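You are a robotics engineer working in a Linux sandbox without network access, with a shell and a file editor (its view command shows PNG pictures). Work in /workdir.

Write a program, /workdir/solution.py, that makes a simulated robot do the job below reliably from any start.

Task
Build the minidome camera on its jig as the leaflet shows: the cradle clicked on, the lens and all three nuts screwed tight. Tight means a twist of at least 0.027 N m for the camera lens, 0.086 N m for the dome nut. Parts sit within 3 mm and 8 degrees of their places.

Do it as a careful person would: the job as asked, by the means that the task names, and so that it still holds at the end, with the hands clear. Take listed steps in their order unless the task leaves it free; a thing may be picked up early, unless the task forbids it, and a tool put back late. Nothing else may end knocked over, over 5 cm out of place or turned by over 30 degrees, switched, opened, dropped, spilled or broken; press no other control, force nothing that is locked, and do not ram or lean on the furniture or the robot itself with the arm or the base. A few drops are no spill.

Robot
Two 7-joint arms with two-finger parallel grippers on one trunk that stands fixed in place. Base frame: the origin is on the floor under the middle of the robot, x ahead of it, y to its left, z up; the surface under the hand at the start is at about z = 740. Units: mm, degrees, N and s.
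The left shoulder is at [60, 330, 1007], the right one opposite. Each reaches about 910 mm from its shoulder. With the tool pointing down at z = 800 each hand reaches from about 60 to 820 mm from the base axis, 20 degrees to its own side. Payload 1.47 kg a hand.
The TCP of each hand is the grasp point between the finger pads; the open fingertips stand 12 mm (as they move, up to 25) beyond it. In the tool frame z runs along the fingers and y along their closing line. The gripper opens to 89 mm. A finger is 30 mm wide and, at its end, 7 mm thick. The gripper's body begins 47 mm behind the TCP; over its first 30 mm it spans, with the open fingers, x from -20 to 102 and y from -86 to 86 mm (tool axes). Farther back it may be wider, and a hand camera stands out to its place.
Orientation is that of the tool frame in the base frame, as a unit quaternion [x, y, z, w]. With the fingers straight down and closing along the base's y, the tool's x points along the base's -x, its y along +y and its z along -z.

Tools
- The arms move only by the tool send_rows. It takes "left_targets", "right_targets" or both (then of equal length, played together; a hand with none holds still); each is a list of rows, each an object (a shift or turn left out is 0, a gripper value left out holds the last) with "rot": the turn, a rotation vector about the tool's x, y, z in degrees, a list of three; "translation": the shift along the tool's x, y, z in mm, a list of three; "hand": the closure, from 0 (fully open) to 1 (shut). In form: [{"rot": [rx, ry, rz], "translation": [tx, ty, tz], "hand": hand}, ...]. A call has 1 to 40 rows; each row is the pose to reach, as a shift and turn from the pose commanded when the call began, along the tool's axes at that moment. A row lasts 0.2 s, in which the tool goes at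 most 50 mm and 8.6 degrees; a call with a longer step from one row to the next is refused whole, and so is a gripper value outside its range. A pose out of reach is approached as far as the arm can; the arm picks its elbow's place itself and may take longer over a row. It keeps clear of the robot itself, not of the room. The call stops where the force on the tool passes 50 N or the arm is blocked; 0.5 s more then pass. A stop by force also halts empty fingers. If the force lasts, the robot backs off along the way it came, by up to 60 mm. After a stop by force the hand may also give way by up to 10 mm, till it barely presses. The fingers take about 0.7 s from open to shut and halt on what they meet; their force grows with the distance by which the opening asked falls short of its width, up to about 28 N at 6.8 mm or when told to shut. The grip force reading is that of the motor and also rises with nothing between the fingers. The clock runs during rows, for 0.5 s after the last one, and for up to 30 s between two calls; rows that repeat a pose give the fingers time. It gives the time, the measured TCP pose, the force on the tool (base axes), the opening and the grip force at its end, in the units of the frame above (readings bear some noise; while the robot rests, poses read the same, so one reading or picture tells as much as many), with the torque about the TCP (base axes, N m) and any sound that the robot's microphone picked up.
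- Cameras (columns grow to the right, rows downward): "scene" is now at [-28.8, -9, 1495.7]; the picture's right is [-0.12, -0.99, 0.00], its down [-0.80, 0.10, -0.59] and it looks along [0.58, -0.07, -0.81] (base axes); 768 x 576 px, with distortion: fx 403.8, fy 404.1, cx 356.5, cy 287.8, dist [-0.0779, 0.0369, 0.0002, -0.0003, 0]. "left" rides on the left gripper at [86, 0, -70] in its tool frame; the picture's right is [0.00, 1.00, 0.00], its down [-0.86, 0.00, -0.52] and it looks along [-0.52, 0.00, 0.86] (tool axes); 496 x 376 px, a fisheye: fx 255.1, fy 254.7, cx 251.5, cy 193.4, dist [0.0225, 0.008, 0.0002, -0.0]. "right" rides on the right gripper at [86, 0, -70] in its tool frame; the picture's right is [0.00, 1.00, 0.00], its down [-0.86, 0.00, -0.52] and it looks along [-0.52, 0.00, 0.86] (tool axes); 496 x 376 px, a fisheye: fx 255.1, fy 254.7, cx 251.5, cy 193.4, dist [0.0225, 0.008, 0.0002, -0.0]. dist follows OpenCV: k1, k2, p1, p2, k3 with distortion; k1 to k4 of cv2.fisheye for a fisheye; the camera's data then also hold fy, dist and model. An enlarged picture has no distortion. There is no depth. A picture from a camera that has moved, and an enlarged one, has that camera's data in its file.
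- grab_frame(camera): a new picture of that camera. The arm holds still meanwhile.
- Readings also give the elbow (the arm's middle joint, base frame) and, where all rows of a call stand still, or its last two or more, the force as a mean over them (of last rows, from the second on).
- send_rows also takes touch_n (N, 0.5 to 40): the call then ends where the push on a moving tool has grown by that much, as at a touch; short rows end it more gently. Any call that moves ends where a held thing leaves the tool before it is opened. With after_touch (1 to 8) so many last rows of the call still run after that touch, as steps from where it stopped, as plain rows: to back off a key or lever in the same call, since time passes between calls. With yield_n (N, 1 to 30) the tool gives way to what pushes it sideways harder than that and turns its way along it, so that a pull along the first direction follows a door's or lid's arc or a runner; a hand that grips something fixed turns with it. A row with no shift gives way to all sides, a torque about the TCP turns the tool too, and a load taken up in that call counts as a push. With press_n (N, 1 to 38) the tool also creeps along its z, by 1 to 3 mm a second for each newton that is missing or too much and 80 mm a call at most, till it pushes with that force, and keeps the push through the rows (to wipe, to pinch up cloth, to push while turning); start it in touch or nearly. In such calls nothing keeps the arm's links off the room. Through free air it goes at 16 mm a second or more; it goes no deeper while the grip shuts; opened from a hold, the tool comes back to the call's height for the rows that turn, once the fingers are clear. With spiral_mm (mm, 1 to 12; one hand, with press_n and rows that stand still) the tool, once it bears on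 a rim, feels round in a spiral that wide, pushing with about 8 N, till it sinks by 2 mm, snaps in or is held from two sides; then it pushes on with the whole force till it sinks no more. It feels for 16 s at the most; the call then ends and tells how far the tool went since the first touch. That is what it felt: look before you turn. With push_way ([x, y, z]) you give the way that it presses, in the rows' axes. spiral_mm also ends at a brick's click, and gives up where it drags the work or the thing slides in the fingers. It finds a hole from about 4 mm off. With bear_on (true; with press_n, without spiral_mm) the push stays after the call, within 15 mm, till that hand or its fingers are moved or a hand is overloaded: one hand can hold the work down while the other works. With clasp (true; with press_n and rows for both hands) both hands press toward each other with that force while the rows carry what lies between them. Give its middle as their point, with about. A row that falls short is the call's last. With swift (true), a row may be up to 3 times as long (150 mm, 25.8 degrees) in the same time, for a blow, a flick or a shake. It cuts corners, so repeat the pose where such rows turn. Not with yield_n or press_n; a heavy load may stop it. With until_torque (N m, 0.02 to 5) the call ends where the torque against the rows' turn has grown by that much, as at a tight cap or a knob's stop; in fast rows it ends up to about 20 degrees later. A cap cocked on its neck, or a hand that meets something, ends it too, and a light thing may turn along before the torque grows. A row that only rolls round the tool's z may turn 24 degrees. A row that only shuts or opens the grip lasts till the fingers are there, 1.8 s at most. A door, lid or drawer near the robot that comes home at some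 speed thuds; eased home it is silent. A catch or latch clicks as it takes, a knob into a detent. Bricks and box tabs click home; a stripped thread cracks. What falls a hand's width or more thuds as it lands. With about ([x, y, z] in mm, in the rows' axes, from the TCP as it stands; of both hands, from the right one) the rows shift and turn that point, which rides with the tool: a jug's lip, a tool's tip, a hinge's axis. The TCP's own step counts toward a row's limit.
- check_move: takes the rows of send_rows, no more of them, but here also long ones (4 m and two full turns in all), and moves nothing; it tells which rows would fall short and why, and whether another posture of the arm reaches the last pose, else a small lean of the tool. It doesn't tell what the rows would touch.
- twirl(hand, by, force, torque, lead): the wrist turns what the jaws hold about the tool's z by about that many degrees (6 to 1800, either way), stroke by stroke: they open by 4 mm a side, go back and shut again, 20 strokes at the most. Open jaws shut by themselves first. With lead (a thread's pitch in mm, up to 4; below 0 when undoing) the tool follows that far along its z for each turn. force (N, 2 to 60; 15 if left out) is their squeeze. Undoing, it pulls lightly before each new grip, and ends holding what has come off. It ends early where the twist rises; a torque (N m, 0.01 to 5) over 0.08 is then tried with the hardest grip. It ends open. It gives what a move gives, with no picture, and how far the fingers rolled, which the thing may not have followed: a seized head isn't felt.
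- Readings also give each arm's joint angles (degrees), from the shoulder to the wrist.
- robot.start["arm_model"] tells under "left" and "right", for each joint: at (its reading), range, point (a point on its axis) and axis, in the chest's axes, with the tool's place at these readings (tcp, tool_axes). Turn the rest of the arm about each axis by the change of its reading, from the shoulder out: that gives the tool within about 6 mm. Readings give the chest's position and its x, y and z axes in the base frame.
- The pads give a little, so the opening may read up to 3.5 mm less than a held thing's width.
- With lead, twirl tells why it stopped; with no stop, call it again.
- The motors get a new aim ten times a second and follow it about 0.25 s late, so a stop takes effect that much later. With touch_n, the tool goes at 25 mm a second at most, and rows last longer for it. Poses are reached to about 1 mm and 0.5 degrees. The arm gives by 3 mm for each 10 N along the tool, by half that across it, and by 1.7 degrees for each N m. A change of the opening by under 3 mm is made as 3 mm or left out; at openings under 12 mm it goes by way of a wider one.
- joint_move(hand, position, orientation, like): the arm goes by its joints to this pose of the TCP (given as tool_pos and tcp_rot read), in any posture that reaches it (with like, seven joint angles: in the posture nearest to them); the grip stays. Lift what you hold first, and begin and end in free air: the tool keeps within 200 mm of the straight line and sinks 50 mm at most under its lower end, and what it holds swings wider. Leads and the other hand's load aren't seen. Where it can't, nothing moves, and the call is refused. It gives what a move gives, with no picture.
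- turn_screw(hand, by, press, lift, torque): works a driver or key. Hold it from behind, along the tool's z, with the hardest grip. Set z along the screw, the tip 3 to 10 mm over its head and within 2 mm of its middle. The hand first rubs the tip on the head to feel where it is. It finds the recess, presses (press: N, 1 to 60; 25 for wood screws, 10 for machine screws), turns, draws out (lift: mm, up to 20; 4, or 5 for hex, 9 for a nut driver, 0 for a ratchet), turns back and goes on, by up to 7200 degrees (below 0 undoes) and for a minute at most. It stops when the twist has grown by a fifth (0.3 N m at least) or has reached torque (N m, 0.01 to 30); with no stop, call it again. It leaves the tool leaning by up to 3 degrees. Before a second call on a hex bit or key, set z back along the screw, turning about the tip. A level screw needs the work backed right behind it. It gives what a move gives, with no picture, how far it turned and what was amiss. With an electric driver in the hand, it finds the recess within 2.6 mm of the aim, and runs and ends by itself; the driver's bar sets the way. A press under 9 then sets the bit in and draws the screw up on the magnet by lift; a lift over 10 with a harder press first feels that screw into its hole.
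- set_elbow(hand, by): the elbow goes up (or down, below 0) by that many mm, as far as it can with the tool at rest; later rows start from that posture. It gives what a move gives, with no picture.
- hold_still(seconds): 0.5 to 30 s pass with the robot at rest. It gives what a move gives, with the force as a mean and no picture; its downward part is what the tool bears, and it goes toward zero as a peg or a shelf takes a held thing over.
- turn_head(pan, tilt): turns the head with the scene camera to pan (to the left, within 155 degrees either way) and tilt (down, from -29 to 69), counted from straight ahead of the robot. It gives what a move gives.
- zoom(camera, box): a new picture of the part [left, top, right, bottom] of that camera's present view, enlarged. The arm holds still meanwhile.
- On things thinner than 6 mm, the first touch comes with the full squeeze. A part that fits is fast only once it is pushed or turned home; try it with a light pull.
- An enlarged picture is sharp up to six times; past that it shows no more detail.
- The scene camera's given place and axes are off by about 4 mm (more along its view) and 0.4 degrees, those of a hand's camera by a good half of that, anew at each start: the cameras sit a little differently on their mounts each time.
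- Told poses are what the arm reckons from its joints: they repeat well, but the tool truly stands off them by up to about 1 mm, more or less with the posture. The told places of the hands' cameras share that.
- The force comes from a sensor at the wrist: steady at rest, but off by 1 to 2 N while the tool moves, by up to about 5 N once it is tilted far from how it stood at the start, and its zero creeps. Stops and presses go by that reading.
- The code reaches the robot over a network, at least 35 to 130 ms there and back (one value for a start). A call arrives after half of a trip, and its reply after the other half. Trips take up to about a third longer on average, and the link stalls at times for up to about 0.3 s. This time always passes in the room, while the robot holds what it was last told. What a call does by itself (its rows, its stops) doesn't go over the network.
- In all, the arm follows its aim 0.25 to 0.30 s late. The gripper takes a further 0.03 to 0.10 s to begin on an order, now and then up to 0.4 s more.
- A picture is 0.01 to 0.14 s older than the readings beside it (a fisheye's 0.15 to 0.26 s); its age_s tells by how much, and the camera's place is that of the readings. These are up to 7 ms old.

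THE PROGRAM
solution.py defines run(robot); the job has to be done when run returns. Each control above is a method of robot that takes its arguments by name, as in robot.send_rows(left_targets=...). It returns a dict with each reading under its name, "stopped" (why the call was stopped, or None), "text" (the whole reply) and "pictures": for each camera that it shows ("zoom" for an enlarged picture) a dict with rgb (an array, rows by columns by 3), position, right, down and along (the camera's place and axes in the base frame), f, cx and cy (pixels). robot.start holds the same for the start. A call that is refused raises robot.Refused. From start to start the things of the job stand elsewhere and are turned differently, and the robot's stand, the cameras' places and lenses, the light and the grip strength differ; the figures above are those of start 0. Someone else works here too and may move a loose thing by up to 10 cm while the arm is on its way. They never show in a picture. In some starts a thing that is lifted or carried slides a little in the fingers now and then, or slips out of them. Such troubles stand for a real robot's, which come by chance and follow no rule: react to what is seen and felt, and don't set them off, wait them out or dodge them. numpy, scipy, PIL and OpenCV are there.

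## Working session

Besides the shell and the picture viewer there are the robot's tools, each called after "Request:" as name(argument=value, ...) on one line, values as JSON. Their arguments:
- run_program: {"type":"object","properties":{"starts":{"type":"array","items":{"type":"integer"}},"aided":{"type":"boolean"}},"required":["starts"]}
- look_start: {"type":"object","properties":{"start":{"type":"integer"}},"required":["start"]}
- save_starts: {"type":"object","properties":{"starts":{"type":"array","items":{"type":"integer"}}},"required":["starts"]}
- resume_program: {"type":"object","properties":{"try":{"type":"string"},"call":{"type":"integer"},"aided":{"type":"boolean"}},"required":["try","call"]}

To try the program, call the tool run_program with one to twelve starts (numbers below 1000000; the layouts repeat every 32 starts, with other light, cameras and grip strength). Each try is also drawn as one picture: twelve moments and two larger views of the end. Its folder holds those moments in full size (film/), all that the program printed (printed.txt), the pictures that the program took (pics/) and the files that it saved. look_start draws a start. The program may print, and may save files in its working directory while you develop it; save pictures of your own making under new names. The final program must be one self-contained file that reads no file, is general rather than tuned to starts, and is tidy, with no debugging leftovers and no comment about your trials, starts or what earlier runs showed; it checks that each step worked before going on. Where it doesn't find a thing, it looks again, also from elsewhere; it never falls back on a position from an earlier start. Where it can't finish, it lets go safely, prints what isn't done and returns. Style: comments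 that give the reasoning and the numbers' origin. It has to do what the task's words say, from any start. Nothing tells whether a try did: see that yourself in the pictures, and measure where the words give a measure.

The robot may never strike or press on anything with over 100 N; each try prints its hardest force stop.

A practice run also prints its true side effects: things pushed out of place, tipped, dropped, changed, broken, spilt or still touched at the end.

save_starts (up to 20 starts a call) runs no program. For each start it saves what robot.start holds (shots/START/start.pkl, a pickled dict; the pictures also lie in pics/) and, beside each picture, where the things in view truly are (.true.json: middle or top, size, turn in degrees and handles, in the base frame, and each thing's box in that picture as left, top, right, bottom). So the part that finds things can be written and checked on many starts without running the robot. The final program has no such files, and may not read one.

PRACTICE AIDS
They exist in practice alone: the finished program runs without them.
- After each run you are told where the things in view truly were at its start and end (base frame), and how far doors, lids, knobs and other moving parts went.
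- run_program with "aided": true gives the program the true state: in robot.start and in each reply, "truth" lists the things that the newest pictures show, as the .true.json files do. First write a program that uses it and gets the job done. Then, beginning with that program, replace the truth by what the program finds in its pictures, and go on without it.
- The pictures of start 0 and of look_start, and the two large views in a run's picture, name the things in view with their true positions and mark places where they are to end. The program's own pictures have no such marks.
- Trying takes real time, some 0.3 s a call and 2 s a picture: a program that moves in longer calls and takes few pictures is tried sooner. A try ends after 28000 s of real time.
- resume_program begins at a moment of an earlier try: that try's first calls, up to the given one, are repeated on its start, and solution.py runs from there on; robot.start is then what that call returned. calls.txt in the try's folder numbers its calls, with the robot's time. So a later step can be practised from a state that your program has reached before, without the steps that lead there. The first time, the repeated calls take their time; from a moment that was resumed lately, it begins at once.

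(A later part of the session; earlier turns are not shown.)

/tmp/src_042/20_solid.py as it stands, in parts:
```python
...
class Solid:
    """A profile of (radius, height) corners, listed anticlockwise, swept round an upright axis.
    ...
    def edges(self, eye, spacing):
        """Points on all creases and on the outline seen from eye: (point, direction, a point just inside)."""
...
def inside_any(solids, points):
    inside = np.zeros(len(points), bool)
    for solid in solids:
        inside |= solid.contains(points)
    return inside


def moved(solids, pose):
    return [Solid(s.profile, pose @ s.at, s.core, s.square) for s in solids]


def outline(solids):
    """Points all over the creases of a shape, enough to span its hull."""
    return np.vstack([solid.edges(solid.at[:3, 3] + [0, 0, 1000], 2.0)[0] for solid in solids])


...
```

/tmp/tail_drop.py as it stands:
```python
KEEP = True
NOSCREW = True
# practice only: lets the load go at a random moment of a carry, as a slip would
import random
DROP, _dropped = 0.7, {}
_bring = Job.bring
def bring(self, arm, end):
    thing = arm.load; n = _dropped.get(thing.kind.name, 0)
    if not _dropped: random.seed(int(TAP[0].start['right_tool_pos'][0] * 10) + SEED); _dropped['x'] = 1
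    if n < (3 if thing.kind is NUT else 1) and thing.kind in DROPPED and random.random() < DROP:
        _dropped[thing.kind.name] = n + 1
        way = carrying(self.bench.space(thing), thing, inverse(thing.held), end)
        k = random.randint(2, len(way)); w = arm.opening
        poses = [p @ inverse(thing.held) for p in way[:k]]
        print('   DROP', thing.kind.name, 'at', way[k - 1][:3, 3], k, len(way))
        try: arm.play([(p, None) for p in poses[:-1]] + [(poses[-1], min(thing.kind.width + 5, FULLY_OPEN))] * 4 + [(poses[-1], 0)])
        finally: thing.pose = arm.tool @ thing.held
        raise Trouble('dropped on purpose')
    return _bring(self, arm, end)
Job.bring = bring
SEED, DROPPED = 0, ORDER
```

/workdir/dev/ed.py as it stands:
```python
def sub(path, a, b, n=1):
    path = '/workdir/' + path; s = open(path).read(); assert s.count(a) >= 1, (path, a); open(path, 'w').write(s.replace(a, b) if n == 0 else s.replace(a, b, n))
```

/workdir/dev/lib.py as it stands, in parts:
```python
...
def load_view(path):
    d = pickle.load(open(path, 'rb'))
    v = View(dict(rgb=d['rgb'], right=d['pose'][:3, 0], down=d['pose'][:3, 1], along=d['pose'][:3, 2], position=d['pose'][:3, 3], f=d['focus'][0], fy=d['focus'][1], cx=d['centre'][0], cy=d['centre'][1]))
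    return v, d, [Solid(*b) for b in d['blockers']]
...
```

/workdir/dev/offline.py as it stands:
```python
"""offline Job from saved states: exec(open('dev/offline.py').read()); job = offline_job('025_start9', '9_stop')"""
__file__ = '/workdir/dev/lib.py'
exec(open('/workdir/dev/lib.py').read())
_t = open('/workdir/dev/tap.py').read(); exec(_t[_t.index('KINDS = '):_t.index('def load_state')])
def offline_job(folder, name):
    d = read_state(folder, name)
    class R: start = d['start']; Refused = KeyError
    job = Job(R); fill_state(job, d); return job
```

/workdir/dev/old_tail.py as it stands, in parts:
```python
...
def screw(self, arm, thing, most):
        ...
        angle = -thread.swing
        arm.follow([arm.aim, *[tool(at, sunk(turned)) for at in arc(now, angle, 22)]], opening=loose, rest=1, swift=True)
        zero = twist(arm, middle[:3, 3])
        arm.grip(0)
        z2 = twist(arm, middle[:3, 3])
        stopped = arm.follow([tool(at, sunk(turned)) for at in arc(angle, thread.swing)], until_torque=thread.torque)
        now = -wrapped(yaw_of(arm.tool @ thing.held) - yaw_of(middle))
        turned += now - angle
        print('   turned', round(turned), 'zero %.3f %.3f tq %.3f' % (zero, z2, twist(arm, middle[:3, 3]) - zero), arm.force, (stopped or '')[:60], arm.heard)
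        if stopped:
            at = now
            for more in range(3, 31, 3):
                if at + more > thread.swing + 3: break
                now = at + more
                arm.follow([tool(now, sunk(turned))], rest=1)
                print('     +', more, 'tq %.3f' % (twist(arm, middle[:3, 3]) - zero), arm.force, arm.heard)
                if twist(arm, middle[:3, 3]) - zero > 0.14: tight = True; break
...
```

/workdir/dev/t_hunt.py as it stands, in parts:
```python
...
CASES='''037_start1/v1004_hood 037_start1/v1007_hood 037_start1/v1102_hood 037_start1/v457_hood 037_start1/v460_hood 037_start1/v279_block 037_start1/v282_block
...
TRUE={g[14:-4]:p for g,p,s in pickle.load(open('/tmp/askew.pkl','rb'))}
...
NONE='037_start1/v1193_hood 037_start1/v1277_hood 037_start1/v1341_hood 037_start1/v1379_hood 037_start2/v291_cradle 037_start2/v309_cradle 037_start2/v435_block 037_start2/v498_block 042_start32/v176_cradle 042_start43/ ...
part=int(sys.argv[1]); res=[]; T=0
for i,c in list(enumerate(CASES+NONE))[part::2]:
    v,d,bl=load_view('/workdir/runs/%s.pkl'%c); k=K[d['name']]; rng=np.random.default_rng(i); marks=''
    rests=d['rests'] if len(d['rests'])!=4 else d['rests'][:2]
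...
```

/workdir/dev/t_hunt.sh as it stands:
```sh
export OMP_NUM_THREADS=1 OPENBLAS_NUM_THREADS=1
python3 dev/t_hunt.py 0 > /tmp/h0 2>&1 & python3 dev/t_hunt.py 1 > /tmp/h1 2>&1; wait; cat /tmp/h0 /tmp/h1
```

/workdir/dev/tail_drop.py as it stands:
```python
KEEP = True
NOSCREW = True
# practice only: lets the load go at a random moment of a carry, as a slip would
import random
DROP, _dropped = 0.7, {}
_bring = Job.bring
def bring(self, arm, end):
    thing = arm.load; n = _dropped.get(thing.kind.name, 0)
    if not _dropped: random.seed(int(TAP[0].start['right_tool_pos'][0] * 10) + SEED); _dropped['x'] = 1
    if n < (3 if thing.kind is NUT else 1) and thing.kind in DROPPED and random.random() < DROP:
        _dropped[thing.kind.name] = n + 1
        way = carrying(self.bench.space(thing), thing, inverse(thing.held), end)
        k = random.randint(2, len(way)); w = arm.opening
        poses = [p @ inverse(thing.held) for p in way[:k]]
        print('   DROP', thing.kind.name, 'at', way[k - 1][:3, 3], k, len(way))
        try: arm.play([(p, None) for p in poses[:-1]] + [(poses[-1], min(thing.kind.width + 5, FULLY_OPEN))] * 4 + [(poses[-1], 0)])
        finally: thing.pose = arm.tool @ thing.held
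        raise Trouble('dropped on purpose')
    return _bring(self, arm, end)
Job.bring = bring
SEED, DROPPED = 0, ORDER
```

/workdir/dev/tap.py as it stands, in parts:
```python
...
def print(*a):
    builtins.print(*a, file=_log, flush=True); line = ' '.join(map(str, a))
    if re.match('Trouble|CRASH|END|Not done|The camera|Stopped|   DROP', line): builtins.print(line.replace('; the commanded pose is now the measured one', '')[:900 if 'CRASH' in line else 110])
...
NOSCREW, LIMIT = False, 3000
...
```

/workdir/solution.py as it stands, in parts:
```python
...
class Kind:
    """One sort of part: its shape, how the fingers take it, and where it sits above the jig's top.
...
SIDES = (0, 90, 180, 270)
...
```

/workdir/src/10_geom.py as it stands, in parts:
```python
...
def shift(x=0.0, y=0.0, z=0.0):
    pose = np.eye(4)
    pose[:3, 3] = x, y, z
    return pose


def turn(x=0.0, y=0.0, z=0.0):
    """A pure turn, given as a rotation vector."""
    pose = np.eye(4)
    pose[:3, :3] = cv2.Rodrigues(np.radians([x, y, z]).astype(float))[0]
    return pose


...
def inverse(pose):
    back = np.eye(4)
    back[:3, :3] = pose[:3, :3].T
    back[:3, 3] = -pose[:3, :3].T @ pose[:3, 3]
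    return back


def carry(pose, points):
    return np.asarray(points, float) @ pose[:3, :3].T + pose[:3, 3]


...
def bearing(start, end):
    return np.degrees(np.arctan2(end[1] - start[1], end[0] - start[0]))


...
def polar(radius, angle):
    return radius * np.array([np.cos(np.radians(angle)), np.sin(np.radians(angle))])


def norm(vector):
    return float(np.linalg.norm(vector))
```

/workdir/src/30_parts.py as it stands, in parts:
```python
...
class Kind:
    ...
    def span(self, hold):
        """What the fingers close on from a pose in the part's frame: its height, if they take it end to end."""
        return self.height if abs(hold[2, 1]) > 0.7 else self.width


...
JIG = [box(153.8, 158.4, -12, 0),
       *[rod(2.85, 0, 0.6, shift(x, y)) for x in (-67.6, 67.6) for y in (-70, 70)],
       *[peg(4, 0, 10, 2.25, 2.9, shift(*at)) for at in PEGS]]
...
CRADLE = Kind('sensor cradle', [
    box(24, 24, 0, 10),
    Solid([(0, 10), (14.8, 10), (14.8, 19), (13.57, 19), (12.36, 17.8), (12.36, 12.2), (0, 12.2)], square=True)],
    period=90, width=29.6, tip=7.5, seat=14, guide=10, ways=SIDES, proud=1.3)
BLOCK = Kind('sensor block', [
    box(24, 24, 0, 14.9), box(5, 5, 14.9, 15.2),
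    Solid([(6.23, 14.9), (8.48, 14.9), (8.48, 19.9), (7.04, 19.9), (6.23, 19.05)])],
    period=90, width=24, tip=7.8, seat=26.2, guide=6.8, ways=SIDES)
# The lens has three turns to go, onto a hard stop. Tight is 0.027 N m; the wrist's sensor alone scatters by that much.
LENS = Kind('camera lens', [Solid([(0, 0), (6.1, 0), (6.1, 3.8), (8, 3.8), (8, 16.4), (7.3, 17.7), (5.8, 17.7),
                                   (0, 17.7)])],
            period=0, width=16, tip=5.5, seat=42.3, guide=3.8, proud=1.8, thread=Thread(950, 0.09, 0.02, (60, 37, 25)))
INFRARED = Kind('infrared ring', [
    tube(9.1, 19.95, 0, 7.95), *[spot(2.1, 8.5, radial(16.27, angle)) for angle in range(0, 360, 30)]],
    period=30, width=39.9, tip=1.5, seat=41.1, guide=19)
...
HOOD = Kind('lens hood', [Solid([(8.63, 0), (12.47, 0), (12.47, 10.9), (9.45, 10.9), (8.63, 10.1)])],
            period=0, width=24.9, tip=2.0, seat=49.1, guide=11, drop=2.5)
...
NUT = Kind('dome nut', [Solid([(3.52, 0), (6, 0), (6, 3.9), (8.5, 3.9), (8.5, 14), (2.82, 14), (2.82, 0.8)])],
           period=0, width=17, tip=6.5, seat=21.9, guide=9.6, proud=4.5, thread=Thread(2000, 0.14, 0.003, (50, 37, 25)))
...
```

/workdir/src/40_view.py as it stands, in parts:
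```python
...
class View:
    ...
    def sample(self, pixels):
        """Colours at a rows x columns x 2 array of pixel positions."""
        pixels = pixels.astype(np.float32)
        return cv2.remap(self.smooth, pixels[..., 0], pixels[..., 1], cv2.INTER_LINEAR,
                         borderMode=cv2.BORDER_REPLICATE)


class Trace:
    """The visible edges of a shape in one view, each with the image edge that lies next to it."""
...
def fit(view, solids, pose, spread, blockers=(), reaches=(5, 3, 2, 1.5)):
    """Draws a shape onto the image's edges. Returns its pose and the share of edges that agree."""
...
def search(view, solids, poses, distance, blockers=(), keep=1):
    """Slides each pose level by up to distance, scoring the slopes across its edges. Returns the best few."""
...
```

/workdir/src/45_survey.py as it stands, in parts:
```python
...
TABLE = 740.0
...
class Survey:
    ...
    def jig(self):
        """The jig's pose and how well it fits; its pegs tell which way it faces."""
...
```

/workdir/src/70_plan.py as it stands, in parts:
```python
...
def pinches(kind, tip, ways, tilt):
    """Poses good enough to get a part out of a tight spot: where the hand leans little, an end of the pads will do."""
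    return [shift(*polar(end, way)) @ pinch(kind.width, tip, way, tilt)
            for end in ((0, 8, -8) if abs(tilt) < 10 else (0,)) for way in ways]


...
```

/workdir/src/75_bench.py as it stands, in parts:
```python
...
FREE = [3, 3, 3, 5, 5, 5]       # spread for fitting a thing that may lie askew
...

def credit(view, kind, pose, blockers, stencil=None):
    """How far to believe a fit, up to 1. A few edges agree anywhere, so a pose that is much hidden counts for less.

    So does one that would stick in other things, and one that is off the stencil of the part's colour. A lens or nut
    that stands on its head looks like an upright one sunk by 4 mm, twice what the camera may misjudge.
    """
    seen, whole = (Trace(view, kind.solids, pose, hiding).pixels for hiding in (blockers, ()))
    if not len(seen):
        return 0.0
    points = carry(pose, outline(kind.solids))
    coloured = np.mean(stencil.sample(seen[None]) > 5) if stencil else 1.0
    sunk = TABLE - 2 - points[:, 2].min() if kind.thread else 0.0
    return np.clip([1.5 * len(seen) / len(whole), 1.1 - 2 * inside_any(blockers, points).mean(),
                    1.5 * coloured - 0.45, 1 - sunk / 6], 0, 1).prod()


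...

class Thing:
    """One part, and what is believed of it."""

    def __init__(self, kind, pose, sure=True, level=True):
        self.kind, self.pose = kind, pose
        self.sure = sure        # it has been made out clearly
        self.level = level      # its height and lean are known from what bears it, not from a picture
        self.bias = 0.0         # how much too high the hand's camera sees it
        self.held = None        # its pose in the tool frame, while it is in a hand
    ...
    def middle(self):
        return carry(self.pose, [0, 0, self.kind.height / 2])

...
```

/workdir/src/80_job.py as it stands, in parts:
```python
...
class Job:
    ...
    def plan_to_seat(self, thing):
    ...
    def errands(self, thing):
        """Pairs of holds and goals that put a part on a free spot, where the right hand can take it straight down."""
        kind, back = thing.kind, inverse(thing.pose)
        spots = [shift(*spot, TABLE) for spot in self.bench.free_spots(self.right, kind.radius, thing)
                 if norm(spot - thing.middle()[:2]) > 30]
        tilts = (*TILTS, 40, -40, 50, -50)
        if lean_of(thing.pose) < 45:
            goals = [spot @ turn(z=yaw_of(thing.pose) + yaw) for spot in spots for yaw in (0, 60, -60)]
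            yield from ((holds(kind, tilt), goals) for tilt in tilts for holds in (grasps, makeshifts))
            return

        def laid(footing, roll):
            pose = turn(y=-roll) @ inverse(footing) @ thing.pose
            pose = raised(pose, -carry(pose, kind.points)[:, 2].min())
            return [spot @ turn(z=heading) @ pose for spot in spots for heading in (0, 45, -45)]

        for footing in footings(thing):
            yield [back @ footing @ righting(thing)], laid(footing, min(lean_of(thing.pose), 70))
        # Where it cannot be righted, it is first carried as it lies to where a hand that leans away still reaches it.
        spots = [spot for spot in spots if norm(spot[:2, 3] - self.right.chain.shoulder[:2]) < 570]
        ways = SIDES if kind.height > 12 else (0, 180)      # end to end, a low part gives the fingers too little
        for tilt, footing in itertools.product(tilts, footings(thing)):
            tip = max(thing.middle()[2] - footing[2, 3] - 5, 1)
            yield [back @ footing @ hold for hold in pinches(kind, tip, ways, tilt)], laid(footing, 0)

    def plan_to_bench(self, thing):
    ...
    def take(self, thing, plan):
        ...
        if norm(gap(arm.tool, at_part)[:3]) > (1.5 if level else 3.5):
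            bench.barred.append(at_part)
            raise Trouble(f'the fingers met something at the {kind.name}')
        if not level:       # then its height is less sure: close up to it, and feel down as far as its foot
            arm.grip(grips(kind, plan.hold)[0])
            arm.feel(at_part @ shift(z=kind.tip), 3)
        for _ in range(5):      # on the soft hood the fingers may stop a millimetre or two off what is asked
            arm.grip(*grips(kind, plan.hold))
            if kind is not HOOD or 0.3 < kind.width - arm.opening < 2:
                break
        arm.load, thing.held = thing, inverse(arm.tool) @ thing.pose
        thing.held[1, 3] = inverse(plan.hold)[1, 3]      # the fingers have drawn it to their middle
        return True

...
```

View /workdir/pics/a.png

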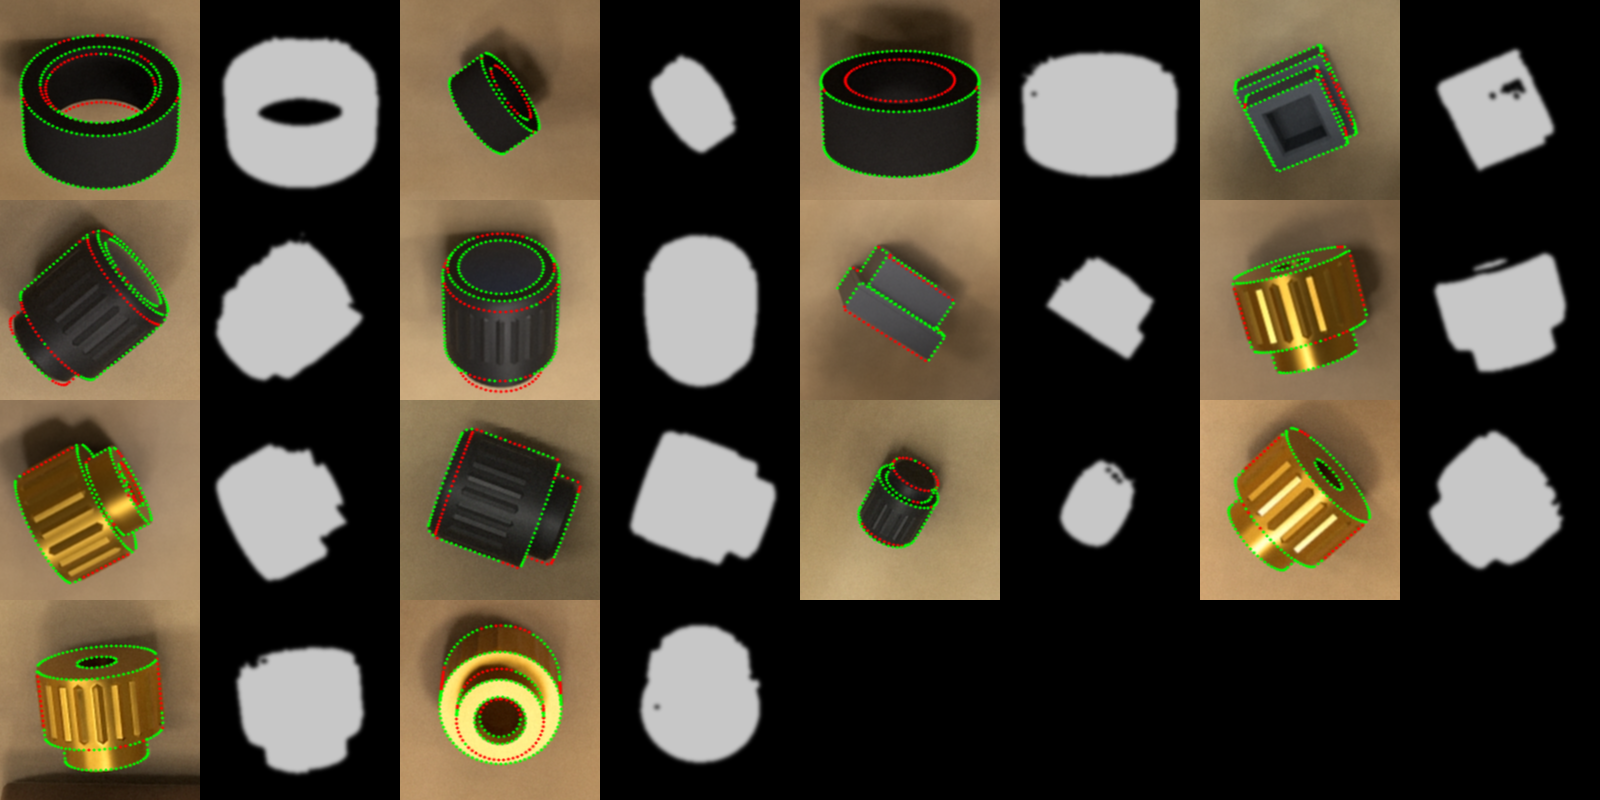

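```bash
cd /workdir && cat > /tmp/d9.py <<'E'
s=open('/workdir/dev/t_hunt.py').read(); exec(s[:s.index('part=int')])
V=[(load_view('/workdir/runs/%s.pkl'%c),TRUE[c]) for c in CASES if 'lens' in c]
import glob
for g in sorted(glob.glob('/workdir/runs/04[01]*/v*_lens.pkl'))[::3]:
    x=load_view(g); V.append((x,x[1]['at']))
def ev(*prof):
    S=[Solid(prof)]; r=[fit(v,S,p,FREE,bl)[1] for (v,d,bl),p in V]; return '%.3f %.3f'%(np.mean(r[:5]),np.mean(r[5:]))
top=[(8, 3.8), (8, 16.4), (7.3, 17.7), (5.8, 17.7),(0, 17.7)]
print(len(V),ev((0,0),(6.1,0),(6.1,3.8),*top))
for r in (5.9,6.1):
  for c in (0.4,0.7,1.0):
    for z in (0,0.3): print(r,c,z,ev((0,z),(r-c,z),(r,z+c),(r,3.8),*top))
for z in (16.4,16.7,17.0): print(z,ev((0,0),(5.4,0),(6.1,0.7),(6.1,3.8),(8,3.8),(8,z),(7.3, 17.7), (5.8, 17.7),(0, 17.7)))
E
python3 /tmp/d9.py
```

```text
27 0.678 0.730
5.9 0.4 0 0.695 0.729
5.9 0.4 0.3 0.727 0.733
5.9 0.7 0 0.760 0.733
5.9 0.7 0.3 0.692 0.732
5.9 1.0 0 0.723 0.732
5.9 1.0 0.3 0.669 0.728
6.1 0.4 0 0.647 0.727
6.1 0.4 0.3 0.679 0.735
6.1 0.7 0 0.720 0.735
6.1 0.7 0.3 0.687 0.723
6.1 1.0 0 0.725 0.723
6.1 1.0 0.3 0.642 0.728
16.4 0.720 0.735
16.7 0.730 0.718
17.0 0.751 0.689
```

```bash
cd /workdir && cat > /tmp/e8.py <<'E'
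exec(open('dev/ed.py').read())
sub('src/30_parts.py', """[Solid([(0, 0), (6.1, 0), (6.1, 3.8), (8, 3.8), (8, 16.4), (7.3, 17.7), (5.8, 17.7),
                                   (0, 17.7)])],""", """[Solid([(0, 0), (5.2, 0), (5.9, 0.7), (5.9, 3.8), (8, 3.8), (8, 16.4), (7.3, 17.7),
                                   (5.8, 17.7), (0, 17.7)])],""")
s=open('src/75_bench.py').read(); a=s.index("def credit("); b=s.index("class Thing:")
s=s[:a]+'''def credit(view, kind, pose, blockers):
    """How far to believe a fit, up to 1. A few edges agree anywhere, so a pose that is much hidden counts for less.

    So does one that would stick in other things. A lens or nut that stands on its head looks like an upright one
    sunk in the bench by 4 mm, twice what the camera may misjudge.
    """
    seen, whole = (len(Trace(view, kind.solids, pose, hiding).points) for hiding in (blockers, ()))
    points = carry(pose, outline(kind.solids))
    sunk = TABLE - 2 - points[:, 2].min() if kind.thread else 0.0
    return np.clip([1.5 * seen / max(whole, 1), 1.1 - 2 * inside_any(blockers, points).mean(), 1 - sunk / 6], 0, 1).prod()


def hunt(view, kind, solids, poses, distance, blockers, stencil):
    """Locates a part in any attitude. Returns its pose and the share of its edges that agree, times its credit.

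    The stencil of its colour, if there is one, leads the search and picks among the fits. As faces seen at a slant
    mirror the wood, a fit may well be off the stencil with a quarter of its edges.
    """
    starts = search(stencil or view, solids, poses, distance, keep=6)
    if starts:      # off its place a shape is seen at another angle, so it is laid out anew where it seems to be
        aside = carry(starts[0], kind.points).mean(axis=0) - carry(poses[0], kind.points).mean(axis=0)
        starts += search(view, solids, [shift(*aside[:2]) @ pose for pose in poses], min(distance, 6), keep=6)
    fits = [(poses[0], 0.0, 0.0)]
    for pose, support in (fit(view, solids, start, FREE, blockers) for start in starts):
        pixels = Trace(view, solids, pose, blockers).pixels
        coloured = np.mean(stencil.sample(pixels[None]) > 1) if stencil and len(pixels) else 1.0
        fits.append((pose, support * credit(view, kind, pose, blockers), coloured))
    pose, share, coloured = max(fits, key=lambda found: found[1] * found[2] ** 2)
    return pose, share * min(coloured / 0.75, 1)


'''+s[b:]
open('src/75_bench.py','w').write(s)
E
python3 /tmp/e8.py; sh dev/t_hunt.sh
```

```text
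029_start13/v434_hood 40 12 F
{'+': 44, '-': 0, 'W': 0, 'n': 5, 'F': 1} 233s
042_start32/v183_cradle 16 2 +-
{'+': 43, '-': 1, 'W': 0, 'n': 6, 'F': 0} 277s
```

```bash
cd /workdir && cat > dev/t_plans.py <<'E'
"""Monte Carlo: can a dropped part be taken?  t_plans.py folder n"""
exec(open('/workdir/dev/offline.py').read())
import sys
rng=np.random.default_rng(int(sys.argv[3]) if len(sys.argv)>3 else 0)
for name,kind in (('3_cradle',CRADLE),('4_block',BLOCK),('5_lens',LENS),('6_ir',INFRARED),('7_hood',HOOD),('10_nut',NUT)):
    job=offline_job(sys.argv[1],name); b=job.bench; mine=next(t for t in b.loose if t.kind is kind); b.loose.remove(mine); rest=list(b.loose)
    solids=[s for t in b.loose+b.built for s in moved(t.kind.bulk,t.pose)]+moved(JIG,b.jig); dense=np.vstack([kind.points,kind.points*0.5+[0,0,kind.height/4]])
    out=[]; T=time.process_time()
    while len(out)<int(sys.argv[2]):
        xy=b.jig[:2,3]+polar(rng.uniform(45,170),rng.uniform(0,360)); lean=0 if kind is INFRARED else rng.choice([0,75 if kind is CRADLE else 90,75 if kind is CRADLE else 90,180])
        on=inside_any(JIG[:1],carry(inverse(b.jig),[[*xy,746]]))[0]
        p=turn(z=rng.uniform(0,360))@turn(y=lean)@shift(z=-kind.height/2); p=shift(*xy,(752 if on else 740)+0.01-carry(p,kind.points)[:,2].min())@p
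        if inside_any(solids,carry(p,dense)).any(): continue
        t=Thing(kind,p,level=lean==0 and not on); b.loose=rest+[t]; c=time.process_time()
        try: plan=(t.level and job.plan_to_seat(t)) or job.plan_to_bench(t); r='L' if plan.lenience else '+'
        except Trouble: r='-'; print('   ',kind.name,'at',(t.middle()-b.jig[:3,3]).round(),'r %.0f'%norm(t.middle()[:2]-b.jig[:2,3]+[2.35,0]),'lean',lean,'heading %.0f'%bearing((0,0),p[:2,2] if 0<lean<180 else p[:2,0]),'%.0fs'%(time.process_time()-c))
        out.append(r)
    print(kind.name,''.join(out),'%.0fs'%(time.process_time()-T),flush=True)
E
export OMP_NUM_THREADS=1 OPENBLAS_NUM_THREADS=1; (timeout 550 python3 dev/t_plans.py 042_start47 40 > /tmp/h0 2>&1 & timeout 550 python3 dev/t_plans.py 038_start14 40 1 > /tmp/h1 2>&1; wait); cat /tmp/h0 /tmp/h1
```

```text
    sensor cradle at [ -8. -59.  14.] r 59 lean 75 heading -26 0s
    sensor cradle at [-61. -33.  10.] r 67 lean 180 heading 166 0s
sensor cradle +++++++++++L+++-++++++++++++++++++++-+++ 9s
    sensor block at [10. 94.  0.] r 95 lean 90 heading -128 0s
sensor block ++++++++++++++++++++++-+++++++++++++++++ 12s
camera lens +++++++++++++++++++++++++++++++++++++L++ 12s
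infrared ring ++++++++++++++++++++++++++++++++++++++++ 11s
    lens hood at [100. -54.   0.] r 116 lean 90 heading -85 0s
    lens hood at [  14. -129.    0.] r 130 lean 90 heading 29 0s
    lens hood at [-50. -94.   0.] r 105 lean 90 heading 134 0s
    lens hood at [  47. -101.    0.] r 112 lean 90 heading -157 0s
    lens hood at [ -62. -101.    0.] r 118 lean 90 heading 164 0s
lens hood ++++++-+++-++--+L+++++++++++++-+++++++++ 10s
dome nut +++L++++++++++++++++++++++++++++++++++++ 15s
    sensor cradle at [161.  23.  -2.] r 165 lean 0 heading 130 0s
sensor cradle +++++++++++++++++L+++++++++++++-++++++++ 19s
    sensor block at [168.   3.   0.] r 170 lean 90 heading 21 0s
    sensor block at [-55.  29.  12.] r 60 lean 90 heading -167 0s
    sensor block at [166.  -8.   0.] r 168 lean 90 heading 15 0s
sensor block L-++++++++++++++++++++++++++++++L+L-++-+ 8s
    camera lens at [ 85. 138.  -4.] r 163 lean 90 heading -64 0s
camera lens +++++++++++++++++++++++++++-++++++++++++ 19s
    infrared ring at [166.   8.  -8.] r 169 lean 0 heading 157 1s
    infrared ring at [163. -49.  -8.] r 172 lean 0 heading -120 1s
infrared ring +++++++++++++-+++++++++++++++++-++++++++ 9s
    lens hood at [ 60. -69.  12.] r 93 lean 90 heading 109 0s
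    lens hood at [-23.  67.  12.] r 70 lean 90 heading 166 0s
    lens hood at [  0. -92.   0.] r 92 lean 90 heading 47 0s
    lens hood at [ -79. -126.    0.] r 147 lean 90 heading -76 0s
lens hood +-++++++++++++++++++-+++++-++++++++L-+++ 8s
    dome nut at [157. -11.  -4.] r 160 lean 90 heading 120 0s
    dome nut at [-52. -20.   7.] r 54 lean 0 heading 113 1s
    dome nut at [92. 15. -4.] r 95 lean 90 heading 107 14s
dome nut ++++L++-+++++L++L+++L+++L+++-++-++++++++ 151s
```

```bash
cd /workdir && cat > /tmp/e9.py <<'E'
exec(open('dev/ed.py').read())
sub('src/80_job.py', """        ways = SIDES if kind.height > 12 else (0, 180)      # end to end, a low part gives the fingers too little
""", "")
sub('src/80_job.py', "pinches(kind, tip, ways, tilt)]", "pinches(kind, tip, SIDES, tilt)]")
sub('src/80_job.py', "0.3 < kind.width - arm.opening < 2", "0.3 < kind.span(plan.hold) - arm.opening < 2")
E
python3 /tmp/e9.py; export OMP_NUM_THREADS=1 OPENBLAS_NUM_THREADS=1; timeout 550 python3 dev/t_plans.py 042_start47 40
cat > /tmp/tail_d.py <<'E'
exec_placeholder = None
E
sed 's/^SEED, DROPPED = 0, ORDER/SEED, DROPPED, LIMIT = 0, ORDER, 1700/' dev/tail_drop.py > /tmp/tail_d.py; python3 dev/build.py dev/tap.py /tmp/tail_d.py; python3 -m pyflakes solution.py 2>/dev/null | head
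```

```text
    sensor cradle at [ -8. -59.  14.] r 59 lean 75 heading -26 0s
    sensor cradle at [-61. -33.  10.] r 67 lean 180 heading 166 0s
sensor cradle +++++++++++L+++-++++++++++++++++++++-+++ 8s
    sensor block at [10. 94.  0.] r 95 lean 90 heading -128 0s
sensor block ++++++++++++++++++++++-+++++++++++++++++ 11s
camera lens +++++++++++++++++++++++++++++++++++++L++ 11s
infrared ring ++++++++++++++++++++++++++++++++++++++++ 11s
    lens hood at [-50. -94.   0.] r 105 lean 90 heading 134 0s
lens hood +++++++++++++-++++++++++++++++++++++++++ 10s
dome nut +++L++++++++++++++++++++++++++++++++++++ 15s
2217 lines
```

Request:
run_program(starts=[41,43,47,32])

```text
start 41: the program ran to its end; ended at 1231 s after 668 calls; force stops 0; side effects: none; picture: runs/043_start41/film.png
truly, at the start (base frame, mm): dome base middle [433.0, 50.0, 756.0], turned 47.0 degrees; blue sealing ring middle [748.0, 151.0, 754.0], turned -90.0 degrees; camera board middle [638.0, 239.0, 746.0], turned 103.0 degrees; sensor block middle [572.0, 186.0, 750.0], turned -63.0 degrees; infrared ring middle [608.0, -360.0, 744.0], turned -81.0 degrees; lens hood middle [801.0, -297.0, 745.0], turned -92.0 degrees; dome cover middle [719.0, -185.0, 768.0], turned 17.0 degrees; sensor cradle middle [567.0, 289.0, 749.0], turned 131.0 degrees; camera lens middle [681.0, -287.0, 749.0], turned -120.0 degrees; dome nut middle [615.0, -276.0, 747.0], turned -51.0 degrees; dome nut middle [773.0, -74.0, 747.0], turned 107.0 degrees; dome nut middle [585.0, -196.0, 747.0], turned 45.0 degrees; yellow network plug middle [661.0, 426.0, 746.0], turned -90.0 degrees
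truly, at the end (base frame, mm): dome base middle [650.0, -39.0, 768.0], turned -90.0 degrees; blue sealing ring middle [648.0, -39.0, 766.0], turned -113.0 degrees; camera board middle [647.0, -38.0, 770.0], turned -90.0 degrees; sensor block middle [648.0, -38.0, 788.0], turned 0.0 degrees; infrared ring middle [608.0, -360.0, 744.0], turned -81.0 degrees; lens hood middle [801.0, -297.0, 745.0], turned -92.0 degrees; dome cover middle [719.0, -185.0, 768.0], turned 17.0 degrees; sensor cradle middle [647.0, -38.0, 776.0], turned 90.0 degrees; camera lens middle [659.0, -90.0, 760.0], turned 170.0 degrees; dome nut middle [615.0, -276.0, 747.0], turned -51.0 degrees; dome nut middle [773.0, -74.0, 747.0], turned 107.0 degrees; dome nut middle [585.0, -196.0, 747.0], turned 45.0 degrees; leaflet middle [945.0, -39.0, 873.0], turned -90.0 degrees
   DROP dome base at [529.31   9.25 773.  ] 10 21
Trouble: stopped in row 5 (right hand): the held thing left the tool
   DROP sealing ring at [676.33  15.45 797.  ] 6 9
Trouble: dropped on purpose
Trouble: the sealing ring is not where it was
   DROP sensor cradle at [590.54 190.67 773.  ] 5 13
Trouble: dropped on purpose
   DROP sensor block at [647.62 -39.84 799.  ] 10 10
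Trouble: dropped on purpose
Trouble: the fingers, at 26.4 mm, do not hold the sensor block
Trouble: stopped in row 1 (right hand): the held thing left the tool
   DROP camera lens at [650.49 -69.4  813.  ] 9 11
Trouble: dropped on purpose
Trouble: the camera lens is not where it was
Trouble: the camera lens is not where it was
Trouble: the camera lens is nowhere to be seen
Trouble: the camera lens is not where it was
Trouble: the camera lens is not where it was
Trouble: the camera lens is not where it was
Trouble: the camera lens is not where it was
Trouble: the camera lens is not where it was
Trouble: the camera lens is not where it was
Trouble: the camera lens is not where it was
Trouble: the camera lens is not where it was
Trouble: the camera lens is not where it was
Trouble: the camera lens is not where it was
END t 1231 real 1708

start 43: the program ran to its end; ended at 1035 s after 531 calls; force stops 0; side effects: none; picture: runs/043_start43/film.png
truly, at the start (base frame, mm): dome base middle [459.0, 137.0, 756.0], turned -157.0 degrees; blue sealing ring middle [748.0, 151.0, 754.0], turned -90.0 degrees; camera board middle [364.0, 342.0, 746.0], turned 88.0 degrees; sensor block middle [645.0, 305.0, 750.0], turned 51.0 degrees; infrared ring middle [502.0, 10.0, 744.0], turned 55.0 degrees; lens hood middle [568.0, -304.0, 745.0], turned -144.0 degrees; dome cover middle [739.0, -225.0, 768.0], turned 98.0 degrees; sensor cradle middle [661.0, 95.0, 749.0], turned -92.0 degrees; camera lens middle [796.0, -25.0, 749.0], turned -89.0 degrees; dome nut middle [444.0, -6.0, 747.0], turned 9.0 degrees; dome nut middle [590.0, -167.0, 747.0], turned -111.0 degrees; dome nut middle [521.0, -216.0, 747.0], turned -82.0 degrees
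truly, at the end (base frame, mm): dome base middle [650.0, -40.0, 768.0], turned -90.0 degrees; blue sealing ring middle [647.0, -40.0, 766.0], turned -89.0 degrees; camera board middle [648.0, -40.0, 770.0], turned -92.0 degrees; sensor block middle [647.0, -40.0, 788.0], turned -2.0 degrees; infrared ring middle [621.0, -34.0, 785.0], turned 44.0 degrees; lens hood middle [568.0, -304.0, 745.0], turned -144.0 degrees; dome cover middle [739.0, -225.0, 768.0], turned 98.0 degrees; sensor cradle middle [648.0, -40.0, 776.0], turned -92.0 degrees; camera lens middle [647.0, -40.0, 803.0], turned 174.0 degrees; dome nut middle [444.0, -6.0, 747.0], turned 9.0 degrees; dome nut middle [590.0, -167.0, 747.0], turned -111.0 degrees; dome nut middle [521.0, -216.0, 747.0], turned -82.0 degrees; leaflet middle [945.0, -39.0, 873.0], turned -90.0 degrees
   DROP camera board at [437.5  242.43 765.  ] 8 26
Trouble: dropped on purpose
   DROP sensor block at [645.65 201.15 765.  ] 5 13
Trouble: dropped on purpose
   DROP camera lens at [772.52 -50.77 765.  ] 3 9
Trouble: dropped on purpose
   DROP infrared ring at [646.15 -40.84 829.  ] 8 9
Trouble: dropped on purpose
Trouble: the infrared ring is nowhere to be seen
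Trouble: the infrared ring is not where it was
Trouble: the infrared ring is nowhere to be seen
Trouble: the infrared ring is nowhere to be seen
END t 1034 real 1741

start 47: the program ran to its end; ended at 856 s after 624 calls; force stops 0; side effects: none; picture: runs/043_start47/film.png
truly, at the start (base frame, mm): dome base middle [409.0, -13.0, 756.0], turned -54.0 degrees; blue sealing ring middle [748.0, 151.0, 754.0], turned -90.0 degrees; camera board middle [625.0, 176.0, 746.0], turned -74.0 degrees; sensor block middle [391.0, 184.0, 750.0], turned -137.0 degrees; infrared ring middle [383.0, -158.0, 744.0], turned -162.0 degrees; lens hood middle [713.0, -337.0, 745.0], turned -11.0 degrees; dome cover middle [707.0, -202.0, 768.0], turned -42.0 degrees; sensor cradle middle [498.0, 140.0, 749.0], turned 20.0 degrees; camera lens middle [610.0, -304.0, 749.0], turned -178.0 degrees; dome nut middle [473.0, -206.0, 747.0], turned 77.0 degrees; dome nut middle [549.0, -257.0, 747.0], turned 126.0 degrees; dome nut middle [797.0, 34.0, 747.0], turned -136.0 degrees; yellow network plug middle [661.0, 426.0, 746.0], turned -90.0 degrees
truly, at the end (base frame, mm): dome base middle [650.0, -39.0, 768.0], turned -89.0 degrees; blue sealing ring middle [648.0, -39.0, 766.0], turned -87.0 degrees; camera board middle [648.0, -39.0, 770.0], turned -90.0 degrees; sensor block middle [648.0, -39.0, 788.0], turned -180.0 degrees; infrared ring middle [649.0, -39.0, 797.0], turned -179.0 degrees; lens hood middle [648.0, -39.0, 807.0], turned 18.0 degrees; dome cover middle [643.0, -31.0, 796.0], turned 31.0 degrees; sensor cradle middle [648.0, -39.0, 776.0], turned 0.0 degrees; camera lens middle [648.0, -39.0, 803.0], turned -146.0 degrees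; dome nut middle [621.0, -86.0, 786.0], turned -121.0 degrees; dome nut middle [702.0, -38.0, 786.0], turned 176.0 degrees; dome nut middle [621.0, 8.0, 786.0], turned 118.0 degrees
   DROP dome base at [476.   -21.42 765.  ] 4 10
Trouble: dropped on purpose
   DROP sealing ring at [661.71 -11.33 797.  ] 7 9
Trouble: dropped on purpose
Trouble: stopped in row 3 (left hand): the held thing left the tool
   DROP camera board at [644.27  -9.33 797.  ] 8 10
Trouble: dropped on purpose
   DROP sensor cradle at [561.35  63.43 765.  ] 5 10
Trouble: dropped on purpose
   DROP sensor block at [544.53  50.22 765.  ] 8 13
Trouble: dropped on purpose
   DROP infrared ring at [ 441.02 -132.3   765.  ] 4 12
Trouble: dropped on purpose
   DROP dome nut at [ 573.86 -132.11  781.  ] 6 13
Trouble: dropped on purpose
   DROP dome nut at [653.73 -73.58 837.  ] 13 20
Trouble: dropped on purpose
   DROP dome nut at [709.05  21.9  781.  ] 5 10
Trouble: dropped on purpose
The camera is built.
END t 856 real 1131

start 32: the program ran to its end; ended at 1268 s after 732 calls; force stops 0; side effects: md nut2 is still touched; picture: runs/043_start32/film.png
truly, at the start (base frame, mm): dome base middle [450.0, -53.0, 756.0], turned 93.0 degrees; blue sealing ring middle [748.0, 151.0, 754.0], turned -90.0 degrees; camera board middle [607.0, 177.0, 746.0], turned -30.0 degrees; sensor block middle [340.0, 188.0, 750.0], turned 99.0 degrees; infrared ring middle [361.0, -315.0, 744.0], turned -104.0 degrees; lens hood middle [840.0, -314.0, 745.0], turned -23.0 degrees; dome cover middle [746.0, -187.0, 768.0], turned -73.0 degrees; sensor cradle middle [541.0, 70.0, 749.0], turned 94.0 degrees; camera lens middle [558.0, -299.0, 749.0], turned 53.0 degrees; dome nut middle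 [711.0, -382.0, 747.0], turned -92.0 degrees; dome nut middle [666.0, -344.0, 747.0], turned -66.0 degrees; dome nut middle [577.0, -159.0, 747.0], turned 57.0 degrees; drying sachet carton middle [878.0, -414.0, 757.0], turned -152.0 degrees
truly, at the end (base frame, mm): dome base middle [651.0, -39.0, 768.0], turned -90.0 degrees; blue sealing ring middle [649.0, -39.0, 766.0], turned -90.0 degrees; camera board middle [649.0, -38.0, 770.0], turned -90.0 degrees; sensor block middle [650.0, -38.0, 788.0], turned 0.0 degrees; infrared ring middle [650.0, -38.0, 797.0], turned -90.0 degrees; lens hood middle [650.0, -38.0, 807.0], turned 10.0 degrees; dome cover middle [660.0, -38.0, 796.0], turned -90.0 degrees; sensor cradle middle [649.0, -38.0, 776.0], turned -90.0 degrees; camera lens middle [650.0, -38.0, 803.0], turned 83.0 degrees; dome nut middle [655.0, -274.0, 748.0], turned -133.0 degrees; dome nut middle [703.0, -39.0, 786.0], turned -94.0 degrees; dome nut middle [439.0, 58.0, 748.0], turned 45.0 degrees; yellow network plug middle [662.0, 426.0, 746.0], turned -90.0 degrees
   DROP dome base at [563.37 -44.35 781.  ] 15 26
Trouble: dropped on purpose
Trouble: no way to take the dome base
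Trouble: the camera board is not where it was
   DROP camera board at [623.44  16.75 797.  ] 9 12
Trouble: dropped on purpose
   DROP sensor cradle at [625.98 -17.01 797.  ] 6 8
Trouble: dropped on purpose
   DROP sensor block at [368.37 167.72 765.  ] 3 14
Trouble: dropped on purpose
Trouble: stopped in row 11 (right hand): the held thing left the tool
   DROP lens hood at [ 713.88 -271.31  765.  ] 6 10
Trouble: dropped on purpose
   DROP dome nut at [ 704.2  -106.75  781.  ] 10 13
Trouble: stopped in row 6 (right hand): the held thing left the tool
   DROP dome nut at [ 576.28 -158.81  765.  ] 2 10
Trouble: dropped on purpose
   DROP dome nut at [702.58 -38.15 813.25] 9 10
Trouble: dropped on purpose
Trouble: the dome nut is not where it was
Trouble: the dome nut is not where it was
Trouble: the dome nut is not where it was
Trouble: the dome nut is not where it was
END t 1268 real 1701
```

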